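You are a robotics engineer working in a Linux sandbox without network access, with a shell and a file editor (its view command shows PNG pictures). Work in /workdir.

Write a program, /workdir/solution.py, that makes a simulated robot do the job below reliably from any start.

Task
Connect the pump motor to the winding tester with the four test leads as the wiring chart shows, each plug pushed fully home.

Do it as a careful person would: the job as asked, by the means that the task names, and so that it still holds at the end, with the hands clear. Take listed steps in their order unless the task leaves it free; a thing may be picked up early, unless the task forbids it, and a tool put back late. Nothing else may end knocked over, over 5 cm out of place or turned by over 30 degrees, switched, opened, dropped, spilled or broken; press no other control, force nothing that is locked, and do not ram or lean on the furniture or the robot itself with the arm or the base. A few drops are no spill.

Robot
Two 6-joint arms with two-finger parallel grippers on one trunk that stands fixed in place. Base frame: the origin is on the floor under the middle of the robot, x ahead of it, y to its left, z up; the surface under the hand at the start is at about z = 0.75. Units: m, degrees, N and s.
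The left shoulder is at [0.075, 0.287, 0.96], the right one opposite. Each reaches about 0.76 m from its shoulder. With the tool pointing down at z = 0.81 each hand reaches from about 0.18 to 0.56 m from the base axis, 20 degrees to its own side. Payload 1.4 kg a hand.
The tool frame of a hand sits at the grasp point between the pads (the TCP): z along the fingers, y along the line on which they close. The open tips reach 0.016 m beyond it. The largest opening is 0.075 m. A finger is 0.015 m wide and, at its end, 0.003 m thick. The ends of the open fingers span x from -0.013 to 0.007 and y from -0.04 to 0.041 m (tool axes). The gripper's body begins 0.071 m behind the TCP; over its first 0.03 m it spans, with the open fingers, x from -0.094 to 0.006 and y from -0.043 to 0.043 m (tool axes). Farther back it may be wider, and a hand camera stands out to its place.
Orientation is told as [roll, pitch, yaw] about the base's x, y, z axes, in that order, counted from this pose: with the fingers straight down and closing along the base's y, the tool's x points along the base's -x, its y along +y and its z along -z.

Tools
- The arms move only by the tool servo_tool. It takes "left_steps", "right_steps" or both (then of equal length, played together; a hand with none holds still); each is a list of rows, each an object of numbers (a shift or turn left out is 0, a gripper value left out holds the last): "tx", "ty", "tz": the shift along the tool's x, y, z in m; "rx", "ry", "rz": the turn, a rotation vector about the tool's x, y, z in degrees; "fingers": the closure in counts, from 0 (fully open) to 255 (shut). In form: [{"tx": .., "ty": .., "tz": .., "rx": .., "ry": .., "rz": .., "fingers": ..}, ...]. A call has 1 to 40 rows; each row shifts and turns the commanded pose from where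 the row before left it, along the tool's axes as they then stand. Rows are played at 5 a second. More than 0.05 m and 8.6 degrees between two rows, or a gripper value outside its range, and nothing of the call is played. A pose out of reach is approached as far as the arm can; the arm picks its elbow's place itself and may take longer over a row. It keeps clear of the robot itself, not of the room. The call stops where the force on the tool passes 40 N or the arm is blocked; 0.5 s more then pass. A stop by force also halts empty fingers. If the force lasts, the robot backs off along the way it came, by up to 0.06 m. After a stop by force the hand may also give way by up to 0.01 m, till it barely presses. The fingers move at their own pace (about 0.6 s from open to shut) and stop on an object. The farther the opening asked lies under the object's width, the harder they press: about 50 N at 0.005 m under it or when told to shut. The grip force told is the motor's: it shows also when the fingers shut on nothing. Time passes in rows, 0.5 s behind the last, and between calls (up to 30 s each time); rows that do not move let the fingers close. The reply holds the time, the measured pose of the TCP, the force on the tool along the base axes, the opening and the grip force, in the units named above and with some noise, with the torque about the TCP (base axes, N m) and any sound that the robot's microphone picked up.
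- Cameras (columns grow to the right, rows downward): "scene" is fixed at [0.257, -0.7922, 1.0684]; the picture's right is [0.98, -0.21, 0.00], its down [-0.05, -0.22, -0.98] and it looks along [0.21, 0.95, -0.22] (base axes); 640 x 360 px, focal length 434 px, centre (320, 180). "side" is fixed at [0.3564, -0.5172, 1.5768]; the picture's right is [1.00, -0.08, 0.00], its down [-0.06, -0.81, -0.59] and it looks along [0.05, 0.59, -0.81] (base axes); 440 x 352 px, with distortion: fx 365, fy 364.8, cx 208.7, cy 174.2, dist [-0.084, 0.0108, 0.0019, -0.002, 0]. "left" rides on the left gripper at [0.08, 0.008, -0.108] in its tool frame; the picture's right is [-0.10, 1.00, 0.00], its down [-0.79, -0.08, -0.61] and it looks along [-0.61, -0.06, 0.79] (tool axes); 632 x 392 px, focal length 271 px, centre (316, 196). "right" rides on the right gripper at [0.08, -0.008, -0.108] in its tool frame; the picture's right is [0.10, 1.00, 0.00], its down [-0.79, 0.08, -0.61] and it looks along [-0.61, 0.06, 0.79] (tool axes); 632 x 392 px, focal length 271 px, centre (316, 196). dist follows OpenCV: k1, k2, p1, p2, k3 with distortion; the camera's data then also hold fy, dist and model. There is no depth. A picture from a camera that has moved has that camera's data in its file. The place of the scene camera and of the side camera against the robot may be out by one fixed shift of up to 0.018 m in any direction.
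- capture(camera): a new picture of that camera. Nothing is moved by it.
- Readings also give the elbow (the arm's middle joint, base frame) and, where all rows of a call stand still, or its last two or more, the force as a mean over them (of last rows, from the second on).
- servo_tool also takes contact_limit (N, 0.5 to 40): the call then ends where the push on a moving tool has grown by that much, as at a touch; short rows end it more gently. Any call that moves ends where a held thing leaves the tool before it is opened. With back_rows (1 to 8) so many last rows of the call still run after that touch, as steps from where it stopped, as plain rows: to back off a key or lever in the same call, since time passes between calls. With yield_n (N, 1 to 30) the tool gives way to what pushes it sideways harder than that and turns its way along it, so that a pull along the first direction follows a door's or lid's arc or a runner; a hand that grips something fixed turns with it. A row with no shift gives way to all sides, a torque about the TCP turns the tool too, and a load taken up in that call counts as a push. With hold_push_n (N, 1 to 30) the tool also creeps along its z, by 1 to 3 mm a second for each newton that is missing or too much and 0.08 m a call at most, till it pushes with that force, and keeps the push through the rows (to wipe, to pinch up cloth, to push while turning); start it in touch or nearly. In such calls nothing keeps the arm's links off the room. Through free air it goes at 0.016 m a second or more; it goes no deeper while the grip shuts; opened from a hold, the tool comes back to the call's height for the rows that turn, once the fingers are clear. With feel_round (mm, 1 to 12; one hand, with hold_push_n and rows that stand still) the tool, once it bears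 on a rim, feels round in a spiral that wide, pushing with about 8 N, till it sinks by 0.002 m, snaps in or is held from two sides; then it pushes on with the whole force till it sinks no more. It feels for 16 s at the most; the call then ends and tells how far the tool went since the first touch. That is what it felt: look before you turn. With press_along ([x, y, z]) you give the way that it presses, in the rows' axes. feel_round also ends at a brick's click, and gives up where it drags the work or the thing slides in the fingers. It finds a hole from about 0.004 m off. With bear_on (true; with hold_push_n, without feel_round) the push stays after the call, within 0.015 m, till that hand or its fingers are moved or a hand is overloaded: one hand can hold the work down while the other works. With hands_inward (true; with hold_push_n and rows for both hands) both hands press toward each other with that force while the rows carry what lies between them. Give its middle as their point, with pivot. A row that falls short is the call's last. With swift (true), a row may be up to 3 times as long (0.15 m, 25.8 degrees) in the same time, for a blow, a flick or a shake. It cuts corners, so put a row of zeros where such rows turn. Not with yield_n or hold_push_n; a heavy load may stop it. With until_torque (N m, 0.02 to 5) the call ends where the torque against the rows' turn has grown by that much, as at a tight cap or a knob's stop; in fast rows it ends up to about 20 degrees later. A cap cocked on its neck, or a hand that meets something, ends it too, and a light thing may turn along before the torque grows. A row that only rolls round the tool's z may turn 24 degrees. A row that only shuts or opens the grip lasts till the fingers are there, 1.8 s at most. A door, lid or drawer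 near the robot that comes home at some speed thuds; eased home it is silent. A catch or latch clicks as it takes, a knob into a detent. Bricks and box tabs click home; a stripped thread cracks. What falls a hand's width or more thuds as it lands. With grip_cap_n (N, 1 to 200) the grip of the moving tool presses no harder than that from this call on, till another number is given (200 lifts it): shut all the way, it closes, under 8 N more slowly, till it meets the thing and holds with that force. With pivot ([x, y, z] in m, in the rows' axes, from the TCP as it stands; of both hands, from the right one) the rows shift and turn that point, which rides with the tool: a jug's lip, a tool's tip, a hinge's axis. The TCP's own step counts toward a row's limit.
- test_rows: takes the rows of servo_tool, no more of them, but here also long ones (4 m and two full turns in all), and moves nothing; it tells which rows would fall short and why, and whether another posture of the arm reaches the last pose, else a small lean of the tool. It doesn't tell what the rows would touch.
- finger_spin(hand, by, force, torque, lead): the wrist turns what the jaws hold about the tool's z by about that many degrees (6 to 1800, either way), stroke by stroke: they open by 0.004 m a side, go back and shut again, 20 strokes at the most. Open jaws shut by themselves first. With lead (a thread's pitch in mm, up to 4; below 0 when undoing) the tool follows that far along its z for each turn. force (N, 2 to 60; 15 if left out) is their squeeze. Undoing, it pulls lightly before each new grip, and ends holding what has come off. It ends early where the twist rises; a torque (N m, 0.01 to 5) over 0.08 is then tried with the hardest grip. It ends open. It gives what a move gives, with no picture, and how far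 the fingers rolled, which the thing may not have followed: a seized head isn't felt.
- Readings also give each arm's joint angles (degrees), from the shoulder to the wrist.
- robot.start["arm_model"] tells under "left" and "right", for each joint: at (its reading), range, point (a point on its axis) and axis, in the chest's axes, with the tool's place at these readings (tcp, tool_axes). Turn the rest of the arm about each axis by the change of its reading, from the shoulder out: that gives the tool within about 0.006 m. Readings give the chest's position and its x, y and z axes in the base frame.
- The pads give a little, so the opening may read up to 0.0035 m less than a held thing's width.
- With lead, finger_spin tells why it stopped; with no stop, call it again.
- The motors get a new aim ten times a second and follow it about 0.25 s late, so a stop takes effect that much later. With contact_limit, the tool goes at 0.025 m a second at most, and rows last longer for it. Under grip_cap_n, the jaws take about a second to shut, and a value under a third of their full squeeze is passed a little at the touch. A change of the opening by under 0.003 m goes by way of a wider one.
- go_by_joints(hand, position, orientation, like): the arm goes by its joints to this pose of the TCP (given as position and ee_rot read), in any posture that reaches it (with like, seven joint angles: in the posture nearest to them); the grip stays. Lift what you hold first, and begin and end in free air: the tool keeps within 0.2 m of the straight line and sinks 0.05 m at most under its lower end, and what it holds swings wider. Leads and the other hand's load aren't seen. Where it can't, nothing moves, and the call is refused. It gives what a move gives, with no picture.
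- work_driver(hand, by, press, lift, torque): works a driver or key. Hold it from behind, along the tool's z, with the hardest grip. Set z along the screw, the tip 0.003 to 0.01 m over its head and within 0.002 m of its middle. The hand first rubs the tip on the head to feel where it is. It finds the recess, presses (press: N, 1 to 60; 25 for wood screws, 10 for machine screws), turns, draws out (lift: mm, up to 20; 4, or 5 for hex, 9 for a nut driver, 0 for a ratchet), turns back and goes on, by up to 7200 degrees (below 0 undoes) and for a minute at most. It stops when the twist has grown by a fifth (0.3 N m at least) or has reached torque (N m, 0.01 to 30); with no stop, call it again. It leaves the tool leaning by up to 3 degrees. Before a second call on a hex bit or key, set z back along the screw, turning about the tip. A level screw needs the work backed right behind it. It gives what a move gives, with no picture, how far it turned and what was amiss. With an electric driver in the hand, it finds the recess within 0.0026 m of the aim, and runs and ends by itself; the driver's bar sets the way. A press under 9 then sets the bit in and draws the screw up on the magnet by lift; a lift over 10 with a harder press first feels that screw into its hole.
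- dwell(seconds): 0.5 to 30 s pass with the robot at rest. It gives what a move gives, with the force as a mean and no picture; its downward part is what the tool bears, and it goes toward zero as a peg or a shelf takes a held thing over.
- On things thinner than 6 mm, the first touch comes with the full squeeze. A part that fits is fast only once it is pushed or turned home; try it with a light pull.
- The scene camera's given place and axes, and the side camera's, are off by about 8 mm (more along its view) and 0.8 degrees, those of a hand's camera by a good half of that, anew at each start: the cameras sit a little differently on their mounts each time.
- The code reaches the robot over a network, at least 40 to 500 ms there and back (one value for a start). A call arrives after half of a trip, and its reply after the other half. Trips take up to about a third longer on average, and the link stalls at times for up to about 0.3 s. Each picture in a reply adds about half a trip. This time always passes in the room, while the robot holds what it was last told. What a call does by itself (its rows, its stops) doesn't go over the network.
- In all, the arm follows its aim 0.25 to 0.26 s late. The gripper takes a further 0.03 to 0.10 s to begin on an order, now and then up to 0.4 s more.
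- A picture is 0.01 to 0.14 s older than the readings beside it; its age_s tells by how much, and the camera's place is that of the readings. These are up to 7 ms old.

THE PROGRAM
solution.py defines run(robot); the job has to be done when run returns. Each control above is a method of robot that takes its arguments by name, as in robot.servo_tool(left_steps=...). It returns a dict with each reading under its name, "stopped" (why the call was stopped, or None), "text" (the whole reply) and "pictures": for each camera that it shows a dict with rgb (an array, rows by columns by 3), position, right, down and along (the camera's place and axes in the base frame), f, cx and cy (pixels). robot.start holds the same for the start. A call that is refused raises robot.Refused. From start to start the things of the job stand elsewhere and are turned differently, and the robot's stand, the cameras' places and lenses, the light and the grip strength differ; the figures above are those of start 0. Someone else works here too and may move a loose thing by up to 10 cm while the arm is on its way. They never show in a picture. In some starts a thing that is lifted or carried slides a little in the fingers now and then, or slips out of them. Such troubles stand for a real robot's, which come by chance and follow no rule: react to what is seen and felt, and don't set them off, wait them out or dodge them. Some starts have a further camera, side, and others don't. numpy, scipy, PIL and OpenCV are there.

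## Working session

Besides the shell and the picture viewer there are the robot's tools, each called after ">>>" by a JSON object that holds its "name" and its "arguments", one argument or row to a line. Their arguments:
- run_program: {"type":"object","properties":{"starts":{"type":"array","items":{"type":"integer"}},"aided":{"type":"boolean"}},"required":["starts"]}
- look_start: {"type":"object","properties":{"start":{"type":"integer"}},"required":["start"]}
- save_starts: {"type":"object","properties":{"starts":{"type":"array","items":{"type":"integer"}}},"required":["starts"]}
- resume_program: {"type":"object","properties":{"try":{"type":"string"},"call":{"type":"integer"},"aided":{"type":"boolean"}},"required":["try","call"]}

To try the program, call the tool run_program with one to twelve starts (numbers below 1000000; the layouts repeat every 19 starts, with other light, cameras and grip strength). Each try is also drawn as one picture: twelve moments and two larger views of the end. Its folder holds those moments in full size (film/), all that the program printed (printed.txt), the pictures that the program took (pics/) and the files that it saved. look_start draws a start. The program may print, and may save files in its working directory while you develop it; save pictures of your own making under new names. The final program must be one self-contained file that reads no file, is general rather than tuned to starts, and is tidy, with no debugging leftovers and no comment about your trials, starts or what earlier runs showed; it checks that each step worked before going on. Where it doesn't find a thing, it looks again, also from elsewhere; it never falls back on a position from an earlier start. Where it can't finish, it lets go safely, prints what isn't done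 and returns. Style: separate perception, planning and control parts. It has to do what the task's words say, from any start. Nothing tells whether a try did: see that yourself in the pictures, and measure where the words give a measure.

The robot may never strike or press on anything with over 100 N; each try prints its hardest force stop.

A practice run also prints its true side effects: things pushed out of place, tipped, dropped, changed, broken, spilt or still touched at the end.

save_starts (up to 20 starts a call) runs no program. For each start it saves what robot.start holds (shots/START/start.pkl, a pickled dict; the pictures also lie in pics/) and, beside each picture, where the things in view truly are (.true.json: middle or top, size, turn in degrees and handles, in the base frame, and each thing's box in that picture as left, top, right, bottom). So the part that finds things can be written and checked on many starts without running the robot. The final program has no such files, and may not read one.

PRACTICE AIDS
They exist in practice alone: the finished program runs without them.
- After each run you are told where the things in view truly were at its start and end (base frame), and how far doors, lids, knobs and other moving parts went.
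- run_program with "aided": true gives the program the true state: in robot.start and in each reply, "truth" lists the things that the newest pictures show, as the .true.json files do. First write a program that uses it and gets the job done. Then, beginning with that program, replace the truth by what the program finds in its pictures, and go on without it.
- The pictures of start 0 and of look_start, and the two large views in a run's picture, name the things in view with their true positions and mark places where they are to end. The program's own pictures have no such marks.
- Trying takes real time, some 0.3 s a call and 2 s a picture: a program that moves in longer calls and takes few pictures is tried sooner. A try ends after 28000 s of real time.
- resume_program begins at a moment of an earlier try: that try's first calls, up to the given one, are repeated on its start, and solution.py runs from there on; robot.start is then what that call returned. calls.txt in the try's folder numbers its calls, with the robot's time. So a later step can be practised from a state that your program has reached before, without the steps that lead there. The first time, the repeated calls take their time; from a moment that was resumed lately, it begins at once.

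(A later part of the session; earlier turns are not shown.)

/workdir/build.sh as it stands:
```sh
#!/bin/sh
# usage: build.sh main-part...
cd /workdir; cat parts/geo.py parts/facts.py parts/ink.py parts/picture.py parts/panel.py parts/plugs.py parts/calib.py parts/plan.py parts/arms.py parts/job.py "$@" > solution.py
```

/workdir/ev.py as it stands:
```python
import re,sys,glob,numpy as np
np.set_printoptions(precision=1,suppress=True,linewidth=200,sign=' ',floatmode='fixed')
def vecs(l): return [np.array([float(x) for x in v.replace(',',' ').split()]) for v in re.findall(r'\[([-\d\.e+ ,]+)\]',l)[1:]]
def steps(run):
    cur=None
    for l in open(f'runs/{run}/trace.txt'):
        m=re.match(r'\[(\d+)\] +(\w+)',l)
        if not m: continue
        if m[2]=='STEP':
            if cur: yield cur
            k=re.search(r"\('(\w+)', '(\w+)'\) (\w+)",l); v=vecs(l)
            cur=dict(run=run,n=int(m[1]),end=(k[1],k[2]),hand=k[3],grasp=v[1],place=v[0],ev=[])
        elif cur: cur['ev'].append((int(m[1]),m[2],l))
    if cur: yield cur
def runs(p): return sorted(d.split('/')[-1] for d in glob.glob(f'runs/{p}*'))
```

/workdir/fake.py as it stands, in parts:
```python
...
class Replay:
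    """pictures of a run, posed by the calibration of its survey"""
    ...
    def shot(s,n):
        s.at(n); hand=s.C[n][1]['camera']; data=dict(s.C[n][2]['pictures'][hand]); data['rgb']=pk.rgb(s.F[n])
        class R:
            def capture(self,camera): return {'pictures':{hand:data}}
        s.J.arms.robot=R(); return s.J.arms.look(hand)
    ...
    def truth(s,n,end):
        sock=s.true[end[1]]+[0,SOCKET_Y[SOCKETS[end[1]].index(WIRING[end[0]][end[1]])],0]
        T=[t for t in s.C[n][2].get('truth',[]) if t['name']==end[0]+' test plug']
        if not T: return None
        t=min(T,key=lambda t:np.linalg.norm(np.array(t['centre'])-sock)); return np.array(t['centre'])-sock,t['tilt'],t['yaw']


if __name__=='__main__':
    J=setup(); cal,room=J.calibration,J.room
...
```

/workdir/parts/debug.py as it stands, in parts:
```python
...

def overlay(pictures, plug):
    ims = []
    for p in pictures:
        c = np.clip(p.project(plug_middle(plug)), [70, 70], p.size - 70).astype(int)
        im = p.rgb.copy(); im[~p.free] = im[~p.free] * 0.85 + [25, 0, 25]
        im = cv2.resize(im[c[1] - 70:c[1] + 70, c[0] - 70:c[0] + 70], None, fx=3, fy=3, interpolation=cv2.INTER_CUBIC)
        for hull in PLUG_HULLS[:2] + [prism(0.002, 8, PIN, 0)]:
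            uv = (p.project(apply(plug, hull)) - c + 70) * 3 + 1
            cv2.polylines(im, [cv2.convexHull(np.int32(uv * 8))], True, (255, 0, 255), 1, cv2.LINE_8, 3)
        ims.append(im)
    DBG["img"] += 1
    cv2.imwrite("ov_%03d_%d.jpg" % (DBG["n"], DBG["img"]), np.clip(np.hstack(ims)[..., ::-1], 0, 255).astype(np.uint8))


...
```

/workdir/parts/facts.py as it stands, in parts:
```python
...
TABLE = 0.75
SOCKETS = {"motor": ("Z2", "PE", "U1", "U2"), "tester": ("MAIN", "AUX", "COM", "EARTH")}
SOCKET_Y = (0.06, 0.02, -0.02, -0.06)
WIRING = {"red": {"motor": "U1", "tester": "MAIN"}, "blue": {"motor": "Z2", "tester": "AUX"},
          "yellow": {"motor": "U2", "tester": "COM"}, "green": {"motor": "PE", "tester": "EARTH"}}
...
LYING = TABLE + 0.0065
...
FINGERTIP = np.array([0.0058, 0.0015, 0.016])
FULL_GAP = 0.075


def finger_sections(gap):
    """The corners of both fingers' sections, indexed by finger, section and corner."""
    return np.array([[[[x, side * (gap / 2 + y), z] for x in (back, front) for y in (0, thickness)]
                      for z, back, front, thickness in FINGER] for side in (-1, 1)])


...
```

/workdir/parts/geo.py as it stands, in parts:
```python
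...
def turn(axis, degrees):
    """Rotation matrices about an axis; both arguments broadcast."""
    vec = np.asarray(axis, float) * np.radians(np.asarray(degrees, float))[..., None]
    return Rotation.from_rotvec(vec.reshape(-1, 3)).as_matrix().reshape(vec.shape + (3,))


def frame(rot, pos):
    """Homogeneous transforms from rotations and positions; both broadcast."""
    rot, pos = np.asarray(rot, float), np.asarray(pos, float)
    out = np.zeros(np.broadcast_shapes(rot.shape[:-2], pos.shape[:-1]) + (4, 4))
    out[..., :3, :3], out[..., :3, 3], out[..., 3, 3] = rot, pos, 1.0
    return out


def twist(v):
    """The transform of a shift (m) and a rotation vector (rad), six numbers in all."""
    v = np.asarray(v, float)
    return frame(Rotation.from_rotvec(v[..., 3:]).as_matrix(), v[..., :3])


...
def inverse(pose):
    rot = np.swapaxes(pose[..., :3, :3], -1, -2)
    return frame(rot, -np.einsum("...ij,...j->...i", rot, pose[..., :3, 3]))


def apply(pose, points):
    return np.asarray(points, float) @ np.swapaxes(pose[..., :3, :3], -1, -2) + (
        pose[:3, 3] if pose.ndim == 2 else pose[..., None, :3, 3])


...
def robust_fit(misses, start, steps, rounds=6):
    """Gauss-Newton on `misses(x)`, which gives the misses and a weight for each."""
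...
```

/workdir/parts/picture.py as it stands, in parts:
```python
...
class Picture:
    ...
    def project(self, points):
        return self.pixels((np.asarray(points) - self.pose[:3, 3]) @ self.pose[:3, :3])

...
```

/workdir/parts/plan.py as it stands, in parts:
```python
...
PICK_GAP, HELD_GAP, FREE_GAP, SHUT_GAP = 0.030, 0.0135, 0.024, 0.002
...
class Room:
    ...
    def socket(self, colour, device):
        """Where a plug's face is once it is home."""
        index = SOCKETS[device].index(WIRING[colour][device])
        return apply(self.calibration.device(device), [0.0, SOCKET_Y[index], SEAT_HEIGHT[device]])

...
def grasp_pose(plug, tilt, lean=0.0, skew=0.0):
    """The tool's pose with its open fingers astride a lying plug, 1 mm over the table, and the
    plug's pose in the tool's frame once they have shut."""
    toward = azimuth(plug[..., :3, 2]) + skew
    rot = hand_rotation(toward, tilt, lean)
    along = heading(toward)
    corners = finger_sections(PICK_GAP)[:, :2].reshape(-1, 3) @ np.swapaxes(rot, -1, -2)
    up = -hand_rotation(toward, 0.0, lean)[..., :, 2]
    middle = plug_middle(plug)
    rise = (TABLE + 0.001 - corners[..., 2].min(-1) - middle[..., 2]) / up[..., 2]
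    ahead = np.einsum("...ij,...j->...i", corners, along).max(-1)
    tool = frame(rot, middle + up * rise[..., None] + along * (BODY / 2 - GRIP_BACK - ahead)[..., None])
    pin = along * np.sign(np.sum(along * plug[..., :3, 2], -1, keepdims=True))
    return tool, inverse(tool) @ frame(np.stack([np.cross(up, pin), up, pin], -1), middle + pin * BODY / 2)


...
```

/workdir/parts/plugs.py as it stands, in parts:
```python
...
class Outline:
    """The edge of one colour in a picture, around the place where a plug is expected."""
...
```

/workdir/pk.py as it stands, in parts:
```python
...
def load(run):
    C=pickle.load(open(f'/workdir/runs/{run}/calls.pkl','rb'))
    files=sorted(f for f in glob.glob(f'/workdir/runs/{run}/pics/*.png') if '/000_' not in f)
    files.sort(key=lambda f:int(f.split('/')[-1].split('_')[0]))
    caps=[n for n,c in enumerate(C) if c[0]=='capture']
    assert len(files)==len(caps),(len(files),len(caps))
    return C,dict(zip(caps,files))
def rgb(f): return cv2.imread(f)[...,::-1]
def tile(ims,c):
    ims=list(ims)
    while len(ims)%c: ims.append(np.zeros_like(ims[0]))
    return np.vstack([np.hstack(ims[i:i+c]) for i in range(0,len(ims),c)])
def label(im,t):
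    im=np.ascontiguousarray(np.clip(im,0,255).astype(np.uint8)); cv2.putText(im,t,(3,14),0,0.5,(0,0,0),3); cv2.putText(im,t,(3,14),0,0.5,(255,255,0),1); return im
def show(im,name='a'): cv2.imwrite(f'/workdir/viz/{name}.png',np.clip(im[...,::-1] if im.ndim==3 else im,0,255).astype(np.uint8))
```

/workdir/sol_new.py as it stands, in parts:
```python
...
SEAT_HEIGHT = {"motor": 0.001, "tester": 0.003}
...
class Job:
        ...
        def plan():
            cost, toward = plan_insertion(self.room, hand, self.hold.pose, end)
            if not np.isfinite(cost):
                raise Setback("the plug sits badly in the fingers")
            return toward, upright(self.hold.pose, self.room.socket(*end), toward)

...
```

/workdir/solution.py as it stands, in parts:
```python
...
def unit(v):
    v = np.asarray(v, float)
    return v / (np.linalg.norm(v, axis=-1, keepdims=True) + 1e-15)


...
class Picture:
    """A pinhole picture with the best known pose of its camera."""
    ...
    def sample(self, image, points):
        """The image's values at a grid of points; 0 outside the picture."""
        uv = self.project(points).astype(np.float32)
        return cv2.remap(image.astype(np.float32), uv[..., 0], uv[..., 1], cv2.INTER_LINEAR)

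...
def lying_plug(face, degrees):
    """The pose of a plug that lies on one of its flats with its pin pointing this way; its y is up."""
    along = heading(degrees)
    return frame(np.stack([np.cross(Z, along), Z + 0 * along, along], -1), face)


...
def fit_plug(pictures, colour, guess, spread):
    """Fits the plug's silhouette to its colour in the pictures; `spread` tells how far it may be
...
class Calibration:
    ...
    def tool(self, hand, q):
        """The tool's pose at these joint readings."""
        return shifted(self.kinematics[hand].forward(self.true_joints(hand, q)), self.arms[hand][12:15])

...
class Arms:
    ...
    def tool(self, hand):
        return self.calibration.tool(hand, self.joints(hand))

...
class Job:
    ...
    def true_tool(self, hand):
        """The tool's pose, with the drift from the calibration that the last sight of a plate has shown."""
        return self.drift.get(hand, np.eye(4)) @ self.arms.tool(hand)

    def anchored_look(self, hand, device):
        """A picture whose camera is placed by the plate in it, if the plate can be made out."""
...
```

```bash
cd /workdir; cat > t34.py <<'EOF'
from ev import *
rows=[]
for r in runs(sys.argv[1]):
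    for s in steps(r):
        ev=s['ev']
        for i,e in enumerate(ev):
            if e[1] not in('CAUGHT','MISSED'): continue
            back=ev[:i][::-1]; g=lambda k,j=0:vecs([x for x in back if x[1]==k][j][2])
            rd=g('ready'); dp=g('dipped')[0]; loc=g('locate'); hov=g('locate',1)
            F=[x for x in back if x[1]=='servo'][0][2]; F=vecs(F)[1]
            res='miss'
            if e[1]=='CAUGHT':
                P=[]
                for f in ev[i+1:]:
                    if f[1]=='seat': break
                    if f[1]=='pushed': P.append(f[2].split())
                res='snap'+P[-1][2] if P[-1][3]=='True' else 'FAIL'
            land=rd[0]+rd[1][:2]
            rows.append((res,loc[0][2],f"{r[-3:]} {e[0]:3d} {s['end'][0][0]}{s['end'][1][0]}{s['hand'][0]} {res:6s} ready{land} z{rd[1][2]:.1f} dip{dp-np.r_[rd[1][:2],0]} vis{loc[0]} tilt{np.degrees(loc[1][:2])} hovtilt{np.degrees(hov[1][:2])} ag{np.round(100*hov[2][[1,3]]).astype(int)} F{F}"))
for x in sorted(rows,key=lambda x:(x[0][:4],x[1])): print(x[2].replace('[ ','[').replace('  ',' '))
EOF
python t34.py 012
```

```text
104 187 rtl FAIL  ready[0.1 -0.3] z5.6 dip[0.0 0.7 -5.5] vis[-2.4 -0.8 -4.1] tilt[-2.5 2.1] hovtilt[6.1 -2.2] ag[99 99] F[0.3 -1.0 2.0]
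108 95 rml FAIL  ready[-0.4 0.5] z3.7 dip[0.3 -0.8 -4.1] vis[-2.6 -0.9 -3.9] tilt[-6.0 0.7] hovtilt[-1.0 -1.4] ag[89 89] F[2.5 -0.9 0.3]
101 44 rmr FAIL  ready[-0.2 -0.5] z1.3 dip[1.3 0.6 -2.4] vis[0.8 0.2 -3.2] tilt[7.2 0.3] hovtilt[-10.6 -0.4] ag[98 95] F[-1.6 -1.9 2.0]
107 271 yml FAIL  ready[0.3 1.2] z3.7 dip[1.4 -0.1 -3.3] vis[3.1 -0.9 -2.9] tilt[3.6 0.1] hovtilt[1.6 1.3] ag[100 100] F[0.9 -0.6 0.1]
108 43 rml FAIL  ready[0.3 -0.2] z1.1 dip[0.5 0.0 -2.5] vis[1.6 0.7 -2.8] tilt[0.4 -0.5] hovtilt[-5.2 0.3] ag[100  99] F[-2.6 2.1 3.4]
103 266 rmr FAIL  ready[0.1 -0.3] z2.9 dip[-0.1 -0.2 -3.0] vis[3.1 0.5 -2.8] tilt[6.4 1.1] hovtilt[0.2 -0.2] ag[80 82] F[-0.5 0.1 1.4]
103 251 rmr miss  ready[0.1 0.2] z5.4 dip[1.4 -0.6 -4.3] vis[4.3 0.1 -4.9] tilt[6.3 2.1] hovtilt[11.9 -3.0] ag[82 72] F[-1.5 -0.1 2.1]
103 259 rmr miss  ready[-0.1 -0.0] z4.0 dip[0.8 0.6 -4.5] vis[4.4 0.2 -4.8] tilt[6.3 1.5] hovtilt[-0.4 1.3] ag[79 82] F[0.8 0.5 1.7]
108 86 rml miss  ready[-0.9 1.0] z1.7 dip[-0.4 -0.0 -2.8] vis[-5.3 1.4 -4.5] tilt[-8.5 -0.5] hovtilt[-3.0 -2.5] ag[88 91] F[3.6 -1.0 4.7]
104 179 rtl miss  ready[0.1 0.1] z0.8 dip[0.3 -0.6 -4.5] vis[3.7 -0.2 -3.9] tilt[7.1 -2.9] hovtilt[-5.3 1.5] ag[100  97] F[-3.8 2.6 3.6]
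103 216 rmr miss  ready[0.2 0.4] z2.7 dip[0.6 0.6 -4.1] vis[9.1 -0.8 -3.6] tilt[14.1 -4.8] hovtilt[-23.1 -2.2] ag[99 78] F[-0.9 -1.3 1.1]
109 122 rtl miss  ready[-0.2 -0.2] z2.9 dip[0.5 0.1 -3.8] vis[3.2 1.5 -3.6] tilt[3.8 -0.6] hovtilt[-1.5 -0.6] ag[100  99] F[0.2 0.2 1.8]
107 262 yml miss  ready[0.4 0.1] z2.2 dip[1.1 -1.1 -2.7] vis[3.7 0.3 -2.7] tilt[2.3 1.8] hovtilt[-4.4 -0.6] ag[100 100] F[-0.7 0.6 1.0]
111 43 rml miss  ready[-0.1 0.1] z2.3 dip[0.2 -0.1 -2.9] vis[3.7 1.4 -2.4] tilt[4.8 -1.0] hovtilt[-4.7 -0.1] ag[100  99] F[-0.2 0.2 2.5]
101 94 yml miss  ready[0.5 -0.2] z4.0 dip[-0.4 0.5 -4.4] vis[0.5 -2.7 -2.4] tilt[1.9 0.2] hovtilt[4.6 0.4] ag[100 100] F[-5.2 0.1 8.0]
111 52 rml miss  ready[-0.2 -0.6] z3.3 dip[0.4 0.7 -4.0] vis[1.0 -2.4 -2.4] tilt[4.1 0.4] hovtilt[1.0 1.3] ag[100  95] F[0.5 -0.3 0.5]
104 134 rml miss  ready[0.9 -0.8] z1.3 dip[2.5 -0.2 -2.9] vis[5.3 0.1 -2.3] tilt[3.3 -0.8] hovtilt[-2.7 1.7] ag[100  98] F[1.4 0.2 1.4]
111 61 rml miss  ready[-0.5 -0.6] z3.5 dip[0.7 1.3 -4.0] vis[3.5 1.1 -2.2] tilt[6.7 -0.3] hovtilt[-0.9 0.2] ag[100  96] F[-0.5 0.4 2.8]
110 87 yml miss  ready[0.1 -0.3] z0.7 dip[0.9 0.7 -2.9] vis[3.4 1.0 -2.2] tilt[3.4 -0.7] hovtilt[-3.0 0.3] ag[100  99] F[-3.9 1.3 5.9]
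101 85 yml miss  ready[0.2 0.1] z2.2 dip[2.9 -0.7 -3.0] vis[5.5 0.7 -1.9] tilt[3.8 0.7] hovtilt[-2.5 -0.1] ag[100 100] F[-1.1 0.8 3.5]
103 243 rmr miss  ready[0.3 0.3] z5.7 dip[-0.9 -0.4 -4.5] vis[5.8 0.1 -1.9] tilt[12.6  0.3] hovtilt[2.2 -5.0] ag[99 82] F[-1.8 -3.0 3.0]
106 80 rtl miss  ready[-0.3 -0.1] z0.2 dip[0.4 -0.4 -2.3] vis[0.1 1.1 -1.3] tilt[-1.0 -0.2] hovtilt[-1.3 0.3] ag[100  82] F[-0.5 0.3 0.5]
103 234 rmr miss  ready[0.1 0.9] z-2.5 dip[-0.4 -0.6 -6.8] vis[-11.2 -4.4  6.8] tilt[-28.2 -9.6] hovtilt[21.5  5.7] ag[53 61] F[-0.2 -0.4 0.3]
103 225 rmr miss  ready[-0.0 0.9] z6.5 dip[-0.2 1.1 6.6] vis[ 6.6  0.8 12.5] tilt[22.1 -2.7] hovtilt[-3.8 2.6] ag[84 77] F[-9.2 -5.7 19.5]
109 43 rml snap17 ready[0.1 0.1] z1.5 dip[0.2 -0.7 -5.4] vis[0.1 -0.5 -5.2] tilt[-0.2 -0.1] hovtilt[-0.3 -0.5] ag[99 99] F[-2.0 0.1 2.4]
102 121 rml snap17 ready[0.1 0.1] z2.2 dip[0.4 -0.5 -5.2] vis[1.5 -0.2 -5.0] tilt[1.4 -1.2] hovtilt[-1.6 0.5] ag[100  99] F[-0.4 0.1 1.7]
100 83 rtl snap17 ready[0.2 -0.4] z1.7 dip[0.2 0.8 -4.3] vis[-0.8 0.7 -5.0] tilt[-2.9 -0.0] hovtilt[-0.6 0.4] ag[100 100] F[-0.1 -0.4 0.0]
103 363 rtr snap17 ready[0.1 -0.3] z1.8 dip[0.2 -0.3 -5.4] vis[-0.3 0.5 -4.8] tilt[-0.5 2.2] hovtilt[1.0 -1.7] ag[100 100] F[-1.4 0.3 1.5]
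100 117 yml snap17 ready[-0.0 -0.3] z2.5 dip[0.4 0.6 -5.7] vis[-0.4 -0.4 -4.8] tilt[-2.1 -1.9] hovtilt[2.8 0.5] ag[100  99] F[-4.0 0.3 1.3]
111 104 rtl snap17 ready[0.3 0.5] z2.5 dip[0.5 -1.0 -4.6] vis[1.5 -0.6 -4.7] tilt[1.1 -0.7] hovtilt[0.5 0.2] ag[100  95] F[-1.1 1.4 0.7]
105 440 rtr snap17 ready[-0.2 -0.3] z1.8 dip[0.6 0.0 -5.9] vis[0.8 -0.5 -4.7] tilt[0.7 -0.3] hovtilt[0.4 -0.2] ag[98 97] F[-0.8 0.0 1.3]
102 155 rtl snap23 ready[0.0 0.4] z1.8 dip[0.5 -0.3 -4.0] vis[-0.0 -0.3 -4.6] tilt[-1.1 0.2] hovtilt[-0.4 1.0] ag[100 100] F[0.5 0.7 0.6]
111 168 yml snap23 ready[0.1 0.5] z2.1 dip[-0.0 -1.0 -4.7] vis[-2.0 -0.1 -4.5] tilt[-8.3 1.3] hovtilt[0.8 -0.5] ag[100 100] F[0.0 -0.9 1.1]
105 207 rmr snap17 ready[-0.3 0.0] z1.4 dip[1.1 0.5 -4.0] vis[1.3 0.5 -4.4] tilt[-0.9 0.9] hovtilt[-0.5 -0.5] ag[100  98] F[1.5 1.4 0.1]
108 132 yml snap23 ready[0.4 0.2] z2.3 dip[0.6 0.5 -4.6] vis[0.5 0.1 -4.4] tilt[-1.4 0.1] hovtilt[1.7 0.4] ag[100 100] F[0.9 -0.7 0.6]
109 164 yml snap17 ready[0.4 -0.4] z2.9 dip[-0.0 0.4 -4.9] vis[0.4 0.5 -4.3] tilt[-0.2 0.5] hovtilt[1.8 1.0] ag[100  99] F[-0.3 -0.2 0.8]
101 103 yml snap23 ready[0.6 -0.3] z4.6 dip[0.3 -0.0 -5.3] vis[2.0 -0.4 -4.2] tilt[1.5 -0.7] hovtilt[0.6 0.7] ag[100 100] F[-0.6 0.5 0.9]
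102 86 yml snap17 ready[-0.1 -0.0] z2.3 dip[0.9 -0.1 -4.7] vis[1.4 0.5 -4.2] tilt[2.1 0.3] hovtilt[1.9 0.2] ag[100  99] F[-0.1 0.0 1.8]
107 45 rml snap17 ready[0.6 -0.1] z3.2 dip[-0.1 0.6 -4.3] vis[-0.2 -0.3 -4.1] tilt[-1.2 -1.3] hovtilt[3.1 -1.3] ag[97 93] F[0.0 0.2 1.4]
107 225 rtr snap23 ready[0.2 -0.1] z2.2 dip[-1.0 0.4 -4.6] vis[-0.2 -0.4 -4.0] tilt[-0.6 0.8] hovtilt[0.6 -0.9] ag[100  98] F[-2.9 -2.4 2.3]
110 94 yml snap23 ready[0.1 0.3] z2.6 dip[-0.2 -0.5 -4.6] vis[1.7 -0.6 -3.7] tilt[2.3 -1.2] hovtilt[0.8 0.4] ag[100  99] F[-0.6 0.4 0.8]
101 180 rtl snap23 ready[-1.0 0.8] z-0.4 dip[-0.0 -0.4 -2.6] vis[0.3 1.5 -3.5] tilt[1.3 -0.2] hovtilt[0.4 -0.4] ag[100 100] F[1.7 -2.4 -0.5]
103 180 yml snap23 ready[0.1 0.1] z1.1 dip[0.2 0.4 -3.6] vis[0.7 -0.3 -3.4] tilt[0.4 -1.8] hovtilt[-2.1 -2.5] ag[99 98] F[-2.9 1.3 3.6]
105 157 ymr snap17 ready[0.2 0.2] z1.1 dip[0.5 0.3 -3.6] vis[0.5 0.4 -3.4] tilt[-2.7 0.1] hovtilt[-2.4 -0.7] ag[ 99 100] F[-2.4 -1.9 2.6]
106 123 yml snap23 ready[0.4 -0.1] z2.4 dip[0.7 -0.5 -4.4] vis[1.6 -0.1 -3.3] tilt[0.6 -1.6] hovtilt[6.8 1.6] ag[100 100] F[-0.2 -0.3 0.9]
106 45 rml snap23 ready[-0.6 1.1] z0.9 dip[1.0 -0.5 -3.5] vis[1.9 1.4 -3.2] tilt[2.9 -0.0] hovtilt[-7.4 0.8] ag[100  99] F[-4.4 0.8 3.5]
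110 177 rtl snap17 ready[-0.7 0.1] z-1.2 dip[1.2 -0.1 -3.0] vis[1.9 0.6 -3.1] tilt[0.5 -0.5] hovtilt[-3.6 0.9] ag[100  98] F[-0.9 0.0 -0.8]
104 87 yml snap17 ready[0.0 -0.1] z1.8 dip[0.6 -0.7 -3.4] vis[2.8 0.8 -3.1] tilt[3.0 0.5] hovtilt[-3.2 -0.7] ag[100 100] F[-2.2 -0.7 4.7]
111 68 rml snap17 ready[-0.2 0.2] z3.6 dip[0.9 0.2 -4.0] vis[-1.8 -1.5 -3.0] tilt[-5.4 -0.4] hovtilt[4.8 -0.0] ag[99 97] F[-1.6 0.9 1.3]
109 129 rtl snap17 ready[-0.1 0.4] z1.2 dip[0.8 -0.4 -3.8] vis[2.0 -0.3 -2.9] tilt[2.8 -0.2] hovtilt[-0.8 0.1] ag[100  99] F[1.8 -1.3 0.6]
100 45 rml snap28 ready[0.9 -0.1] z1.8 dip[-0.8 -0.1 -4.2] vis[0.6 0.1 -2.7] tilt[-0.5 -0.6] hovtilt[0.8 -2.1] ag[100 100] F[-3.7 0.8 5.5]
104 142 rml snap23 ready[0.2 -0.3] z2.5 dip[-1.4 -0.2 -4.1] vis[0.9 -0.6 -2.7] tilt[4.9 0.9] hovtilt[0.2 1.2] ag[99 99] F[0.6 1.2 1.1]
110 140 rml snap23 ready[-0.0 -0.3] z0.3 dip[1.0 0.7 -3.2] vis[2.8 1.4 -2.6] tilt[3.4 0.9] hovtilt[-5.6 -1.8] ag[99 99] F[-4.7 0.1 5.4]
106 89 rtl snap17 ready[1.1 -0.2] z1.5 dip[-0.2 0.3 -4.2] vis[2.7 0.6 -2.6] tilt[2.9 0.3] hovtilt[-2.2 0.1] ag[100  80] F[0.2 -0.3 0.0]
```

```bash
cd /workdir; cat > t35.py <<'EOF'
from ev import *
import pickle
SY=(0.06,0.02,-0.02,-0.06); IDX={('red','motor'):2,('red','tester'):0,('yellow','motor'):3,('yellow','tester'):2,('blue','motor'):0,('blue','tester'):1,('green','motor'):1,('green','tester'):3}
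for r in runs(sys.argv[1]):
    C=pickle.load(open(f'runs/{r}/calls.pkl','rb'))
    for s in steps(r):
        L=[e for e in s['ev'] if e[1]=='locate' and 'tip' in e[2]]
        out=''
        for e in L[:3]:
            v=vecs(e[2]); T=[t for n in (e[0],e[0]-1) for t in C[n][2].get('truth',[]) if t['name']==s['end'][0]+' test plug' and t['centre'][2]>0.812]
            if not T: continue
            t=max(T,key=lambda t:t['centre'][2]); out+=f" | est{np.degrees(v[1][:2])} true {t['tilt']} {t['yaw']}"
        if out: print(r[-3:],s['end'][0][0]+s['end'][1][0],s['hand'][0],out.replace('[ ','['))
print(t)
EOF
python t35.py 012
```

```text
100 rm l  | est[0.1 -1.5] true 2 96.0 | est[0.8 -2.1] true 2 95.0 | est[-0.5 -0.6] true 3 94.0
100 rt l  | est[4.5  0.0] true 1 34.0 | est[-0.6  0.4] true 3 34.0 | est[-2.9 -0.0] true 3 34.0
100 ym l  | est[0.8 -0.1] true 2 89.0 | est[2.8  0.5] true 1 89.0 | est[-2.1 -1.9] true 2 89.0
101 rm r  | est[-0.9 -0.6] true 3 90.0 | est[-10.6  -0.4] true 3 90.0 | est[7.2  0.3] true 15 90.0
101 ym l  | est[5.9 -1.5] true 3 92.0 | est[-2.5 -0.1] true 4 91.0 | est[3.8  0.7] true 1 91.0
101 rt l  | est[1.9 -1.0] true 2 -89.0 | est[0.4 -0.4] true 4 -90.0 | est[1.3 -0.2] true 5 -90.0
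102 ym l  | est[2.6  1.4] true 2 91.0 | est[1.9  0.2] true 1 92.0 | est[2.1  0.3] true 3 92.0
102 rm l  | est[7.3  0.7] true 3 91.0 | est[-1.6  0.5] true 4 92.0 | est[1.4 -1.2] true 3 92.0
102 rt l  | est[6.7  0.7] true 1 30.0 | est[-0.4  1.0] true 6 30.0 | est[-1.1  0.2] true 6 30.0
103 rm r  | est[-14.4  -1.7] true 1 123.0
103 rm r  | est[-17.8  -7.6] true 13 83.0
103 ym l  | est[0.9 -1.1] true 3 124.0 | est[-2.1 -2.5] true 3 124.0 | est[0.4 -1.8] true 6 122.0
103 rm r  | est[2.1  0.7] true 3 1.0 | est[-23.1  -2.2] true 2 1.0 | est[14.1 -4.8] true 25 0.0
103 rt r  | est[1.3 -1.9] true 2 146.0 | est[1.0 -1.7] true 1 145.0 | est[-0.5  2.2] true 3 144.0
104 ym l  | est[8.6  0.7] true 3 91.0 | est[-3.2 -0.7] true 6 91.0 | est[3.0  0.5] true 3 91.0
104 rm l  | est[2.9 -1.7] true 2 89.0 | est[-2.7  1.7] true 2 88.0 | est[3.3 -0.8] true 3 89.0
104 rt l  | est[7.2 -0.4] true 2 29.0 | est[-5.3  1.5] true 5 28.0 | est[7.1 -2.9] true 1 29.0
105 ym r  | est[2.5 -0.4] true 1 85.0 | est[-2.4 -0.7] true 3 84.0 | est[-2.7  0.1] true 1 84.0
105 rm r  | est[4.8  0.0] true 1 105.0 | est[-0.5 -0.5] true 4 105.0 | est[-0.9  0.9] true 4 105.0
105 rt r  | est[2.6 -0.3] true 3 119.0 | est[0.4 -0.2] true 1 119.0 | est[0.7 -0.3] true 0 119.0
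106 rm l  | est[7.4 -0.1] true 1 92.0 | est[-7.4  0.8] true 7 92.0 | est[2.9 -0.0] true 2 92.0
106 rt l  | est[1.9 -0.5] true 1 27.0 | est[-1.3  0.3] true 1 27.0 | est[-1.0 -0.2] true 0 27.0
106 ym l  | est[3.0 -0.3] true 2 91.0 | est[6.8  1.6] true 1 91.0 | est[0.6 -1.6] true 8 92.0
107 rm l  | est[0.8  0.5] true 2 103.0 | est[3.1 -1.3] true 2 104.0 | est[-1.2 -1.3] true 2 104.0
107 rt r  | est[8.5 -0.4] true 2 -149.0 | est[0.6 -0.9] true 7 -148.0 | est[-0.6  0.8] true 7 -149.0
107 ym l  | est[0.1 -0.7] true 2 95.0 | est[-4.4 -0.6] true 2 95.0 | est[2.3  1.8] true 7 95.0
108 rm l  | est[4.3  0.8] true 2 89.0 | est[-5.2  0.3] true 2 89.0 | est[0.4 -0.5] true 3 90.0
108 rm l  | est[33.5   2.0] true 1 -89.0 | est[-3.0 -2.5] true 34 -89.0 | est[-8.5 -0.5] true 32 -96.0
108 ym l  | est[7.5 -0.7] true 2 93.0 | est[1.7  0.4] true 6 93.0 | est[-1.4  0.1] true 7 93.0
109 rm l  | est[-3.7 -0.9] true 4 90.0 | est[-0.3 -0.5] true 1 90.0 | est[-0.2 -0.1] true 1 89.0
109 rt l  | est[8.0 -1.5] true 2 90.0 | est[-1.5 -0.6] true 6 88.0 | est[3.8 -0.6] true 4 88.0
109 ym l  | est[1.4  0.3] true 1 93.0 | est[1.8  1.0] true 0 93.0 | est[-0.2  0.5] true 2 93.0
110 ym l  | est[8.0 -0.5] true 2 91.0 | est[-3.0  0.3] true 6 90.0 | est[3.4 -0.7] true 3 91.0
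110 rm l  | est[8.5  1.5] true 2 91.0 | est[-5.6 -1.8] true 7 93.0 | est[3.4  0.9] true 1 92.0
110 rt l  | est[5.1  0.8] true 2 92.0 | est[-3.6  0.9] true 3 92.0 | est[0.5 -0.5] true 1 93.0
111 rm l  | est[3.3  0.3] true 4 91.0 | est[-4.7 -0.1] true 1 92.0 | est[4.8 -1.0] true 6 92.0
111 rt l  | est[8.3  0.3] true 2 91.0 | est[0.5  0.2] true 6 90.0 | est[1.1 -0.7] true 7 91.0
111 ym l  | est[5.6 -1.4] true 1 -59.0 | est[0.8 -0.5] true 5 -61.0 | est[-8.3  1.3] true 5 -62.0
{'name': 'yellow test plug', 'centre': [0.554, 0.089, 0.819], 'size': [0.015, 0.013, 0.048], 'yaw': -62.0, 'tilt': 5, 'foot_top_z': [0.795, 0.844]}
```

```bash
cd /workdir; python - <<'EOF'
def sub(path, old, new):
    s=open(path).read(); assert s.count(old)==1,(path,old); open(path,'w').write(s.replace(old,new))
sub('parts/facts.py','FULL_GAP = 0.075\n','FULL_GAP = 0.075\nPAD_END = np.array([[x, y, 0.016] for x in (-0.013, 0.0065) for y in (-0.017, 0.017)])\n')
sub('parts/plan.py','''astride a lying plug, 1 mm over the table, and the
    plug's pose''','''on the table astride a lying plug, and the
    plug's pose''')
sub('parts/plan.py','finger_sections(PICK_GAP)[:, :2].reshape(-1, 3) @ np.swapaxes','PAD_END @ np.swapaxes')
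sub('parts/plan.py','rise = (TABLE + 0.001 - corners','rise = (TABLE - corners')
EOF
./build.sh parts/debug.py
cat > mkds.py <<'EOF'
"""dataset of the pairs of pictures of held plugs"""
from fake import *
import ev, solution as S
S.trace=lambda *a:None
def one(run):
    R=Replay(run); J=R.J; out=[]
    for s in ev.steps(run):
        hand,end=s['hand'],s['end']; J.drift={}; k=0
        hold=grasp_pose(lying_plug([0,0,LYING],0.0),*s['grasp'])[1]
        E=s['ev']
        for i,e in enumerate(E):
            if e[1]=='reseat': break
            if e[1]!='locate' or 'tip' not in e[2]: continue
            n=e[0]; pics=[]
            for m in (n-1,n):
                R.shot(m); h=R.C[m][1]['camera']; p=J.anchored_look(h,end[1])
                pics.append((h,R.F[m],{a:R.C[m][2]['pictures'][h][a] for a in('f','cx','cy')},p.pose,np.packbits(p.free)))
            prev=[x[1] for x in E[:i] if x[1] in('dipped','eased','pushed','locate','touch')][-1]
            kind={'touch':'high','dipped':'dip','eased':'end','pushed':'end','locate':'low'}[prev]
            T=[t for m in (n,n-1) for t in R.C[m][2].get('truth',[]) if t['name']==end[0]+' test plug' and t['centre'][2]>0.80]
            true=R.true[end[1]]+[0,SOCKET_Y[SOCKETS[end[1]].index(WIRING[end[0]][end[1]])],0]
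            t=min(T,key=lambda t:np.linalg.norm(np.array(t['centre'])-true-[0,0,0.03])) if T else None
            out.append(dict(run=run,n=n,step=s['n'],hand=hand,end=end,kind=kind,pics=pics,tool=J.true_tool(hand),raw=J.arms.tool(hand),hold=hold,width=float(e[2].split()[2]),socket=J.room.socket(*end),
                            centre=t and np.array(t['centre'])-true,tilt=t and t['tilt']))
    return out
if __name__=='__main__':
    from multiprocessing import Pool
    D=sum(Pool(2).map(one,ev.runs(sys.argv[1])),[]); pickle.dump(D,open(f'ds{sys.argv[1]}.pkl','wb')); print(len(D))
EOF
time python mkds.py 012
cat > ds.py <<'EOF'
from fake import *
import solution as S
def pictures(d):
    out=[]
    for h,f,data,pose,free in d['pics']:
        p=Picture(dict(data,rgb=pk.rgb(f)),pose); p.free=np.unpackbits(free)[:p.free.size].reshape(p.free.shape)>0; out.append(p)
    return out
def upright_crop(p,plug,w=0.011,top=-0.016,bot=0.021,cell=0.0002):
    view=unit(plug[:3,3]-p.pose[:3,3]); side=unit(np.cross(plug[:3,2],view))
    a,b=np.meshgrid(np.arange(top,bot,cell),np.arange(-w,w,cell),indexing='ij')
    return p.sample(p.rgb,plug[:3,3]+a[...,None]*plug[:3,2]+b[...,None]*side)
EOF
cat > t36.py <<'EOF'
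from ds import *
D=[d for d in pickle.load(open('ds012.pkl','rb')) if d['kind']==sys.argv[1]]; seen=set(); ims=[]
for d in D:
    if (d['run'],d['step']) in seen: continue
    seen.add((d['run'],d['step'])); P=pictures(d)
    plug,s=fit_plug(P,d['end'][0],d['tool']@d['hold'],[0.0015,0.003,0.003,0.002,0.01,0.03])
    ims.append(pk.label(np.hstack([upright_crop(p,plug) for p in P]),f"{d['run'][-3:]}:{d['n']}"))
pk.show(pk.tile(ims[:35],7))
EOF
python t36.py low
```

```text
182
real	1m16.998s
user	2m25.335s
sys	0m2.163s
```

View /workdir/viz/a.png

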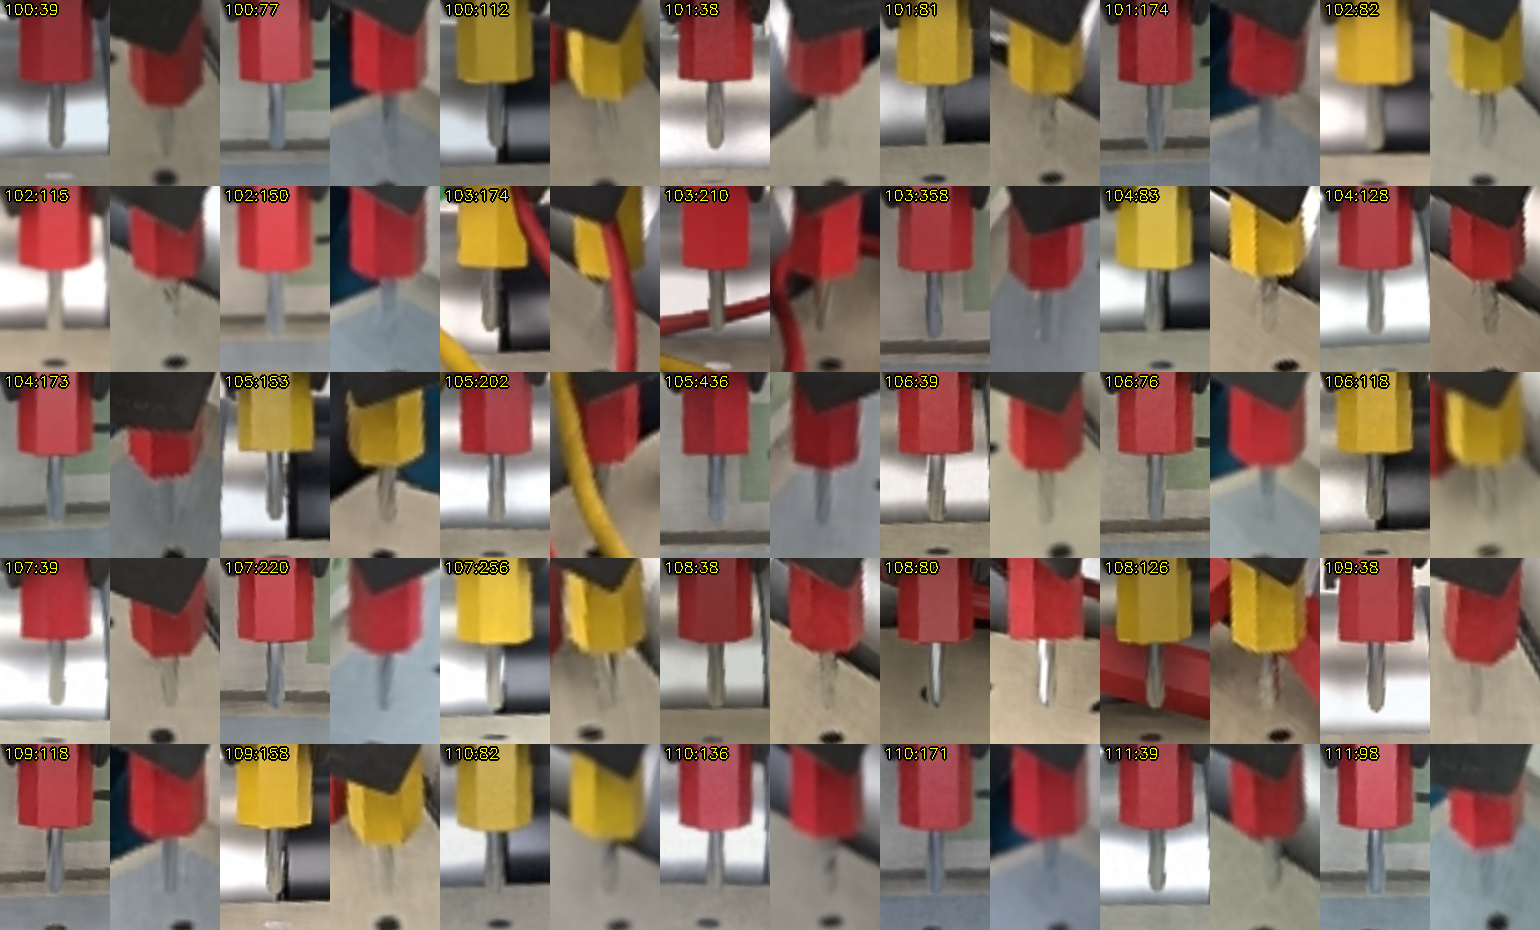

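```bash
cd /workdir; cat > t37.py <<'EOF'
from ds import *
from multiprocessing import Pool
def fit2(pictures,colour,guess,spread,shift,front,sig=0.0012):
    O=[Outline(p,colour,guess) for p in pictures]
    for o in O:
        if front:
            a,b=o.picture.project(apply(guess,[[0,0,0],[0,0,-front]])); keep=(o.points-b)@(a-b)>0
            o.points,o.normals,o.cut=o.points[keep],o.normals[keep],o.cut[keep]
    base=[o.points.copy() for o in O]
    spread=np.r_[spread,np.concatenate([[0.5,shift*o.scale,shift*o.scale] for o in O])]
    pivot=frame(np.eye(3),[0,0,-0.026])
    pose=lambda x: guess@pivot@twist(x[:6])@inverse(pivot)
    def misses(x):
        f=[]
        for o,b,n in zip(O,base,x[6:].reshape(-1,3)):
            o.points=b+n[1:]; f.append(o.misses(pose(x),n[0]))
        f=np.concatenate(f)
        return np.r_[x/spread,f/sig],np.r_[np.ones(len(x)),1/(1+(f/gate)**2)**2]
    x=np.zeros(len(spread))
    for gate in (0.008,0.004,0.002,0.001): x=robust_fit(misses,x,np.r_[[1e-5]*3,[1e-3]*3,[0.01]*3*len(O)],rounds=3)
    return pose(x),x
W=[0.0015,0.005,0.005,0.3,0.04,0.03]
V={'old':(W,1e-6,0),'front':(W,1e-6,0.018),'shift':(W,0.0005,0),'both':(W,0.0005,0.018),'both1':(W,0.001,0.015),'tight':([0.001,0.003,0.003,0.02,0.015,0.02],0.0004,0.018),'tight2':([0.001,0.003,0.003,0.01,0.01,0.02],0.0004,0.018)}
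def one(d):
    P=pictures(d); g=d['tool']@d['hold']@frame(turn(Z,30.0*(d['width']<0.0129)),np.zeros(3)); r={}
    for k,v in V.items():
        plug,x=fit2(P,d['end'][0],g,*v); rel=inverse(d['tool']@d['hold'])@plug
        r[k]=np.r_[np.degrees(rel[1,2]),np.degrees(rel[0,2]),1000*(apply(plug,-0.009*Z)-d['socket']+[0,0,SEAT_HEIGHT[d['end'][1]]]-d['centre']),1000*rel[:3,3]]
    return r
if __name__=='__main__':
    D=[d for d in pickle.load(open('ds012.pkl','rb')) if d['kind'] in('high','low') and d['centre'] is not None and not (d['run'][-3:]=='103' and 120<d['n']<270)]
    R=Pool(2).map(one,D); np.set_printoptions(precision=2,suppress=True,linewidth=200)
    for k in V:
        a=np.array([r[k] for r in R]); m=np.median(a,0); print(k.ljust(7),'median',m,'\n        sd    ',1.48*np.median(abs(a-m),0),'max',abs(a-m).max(0)[:5])
EOF
time python t37.py
```

```text
old     median [-2.34  0.18 -0.11 -0.12 -1.76  0.17  1.04 -0.16] 
        sd     [3.14 1.1  0.58 0.33 0.77 0.29 0.95 1.03] max [18.3   2.72  2.81  0.85  1.66]
front   median [-1.94  0.06 -0.1  -0.09 -1.76  0.14  1.09  0.04] 
        sd     [2.96 0.42 0.53 0.35 0.81 0.24 1.02 1.05] max [19.39  2.26  2.07  0.86  1.75]
shift   median [-2.08  0.25 -0.18 -0.14 -1.77  0.19  1.09 -0.17] 
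        sd     [2.98 1.03 0.68 0.36 0.7  0.32 1.06 1.07] max [19.5   2.41  3.3   0.89  1.57]
both    median [-1.95  0.05 -0.   -0.1  -1.78  0.08  1.05  0.07] 
        sd     [2.88 0.44 0.54 0.38 0.89 0.24 0.99 1.06] max [18.12  2.64  1.84  0.86  1.74]
both1   median [-1.78  0.11  0.13 -0.06 -1.85  0.04  0.84  0.04] 
        sd     [3.05 0.45 0.47 0.36 0.87 0.25 1.13 0.98] max [29.05  1.53  2.07  1.13  2.05]
tight   median [-0.08  0.02  0.03 -0.09 -1.84  0.09  1.05  0.13] 
        sd     [0.19 0.12 0.49 0.36 0.82 0.2  0.98 1.02] max [0.6  0.52 1.39 0.84 1.8 ]
tight2  median [-0.02  0.01  0.03 -0.08 -1.82  0.09  1.04  0.12] 
        sd     [0.05 0.06 0.48 0.36 0.79 0.19 1.01 0.98] max [0.2  0.26 1.39 0.84 1.82]
real	0m20.955s
user	0m37.851s
sys	0m0.423s
```

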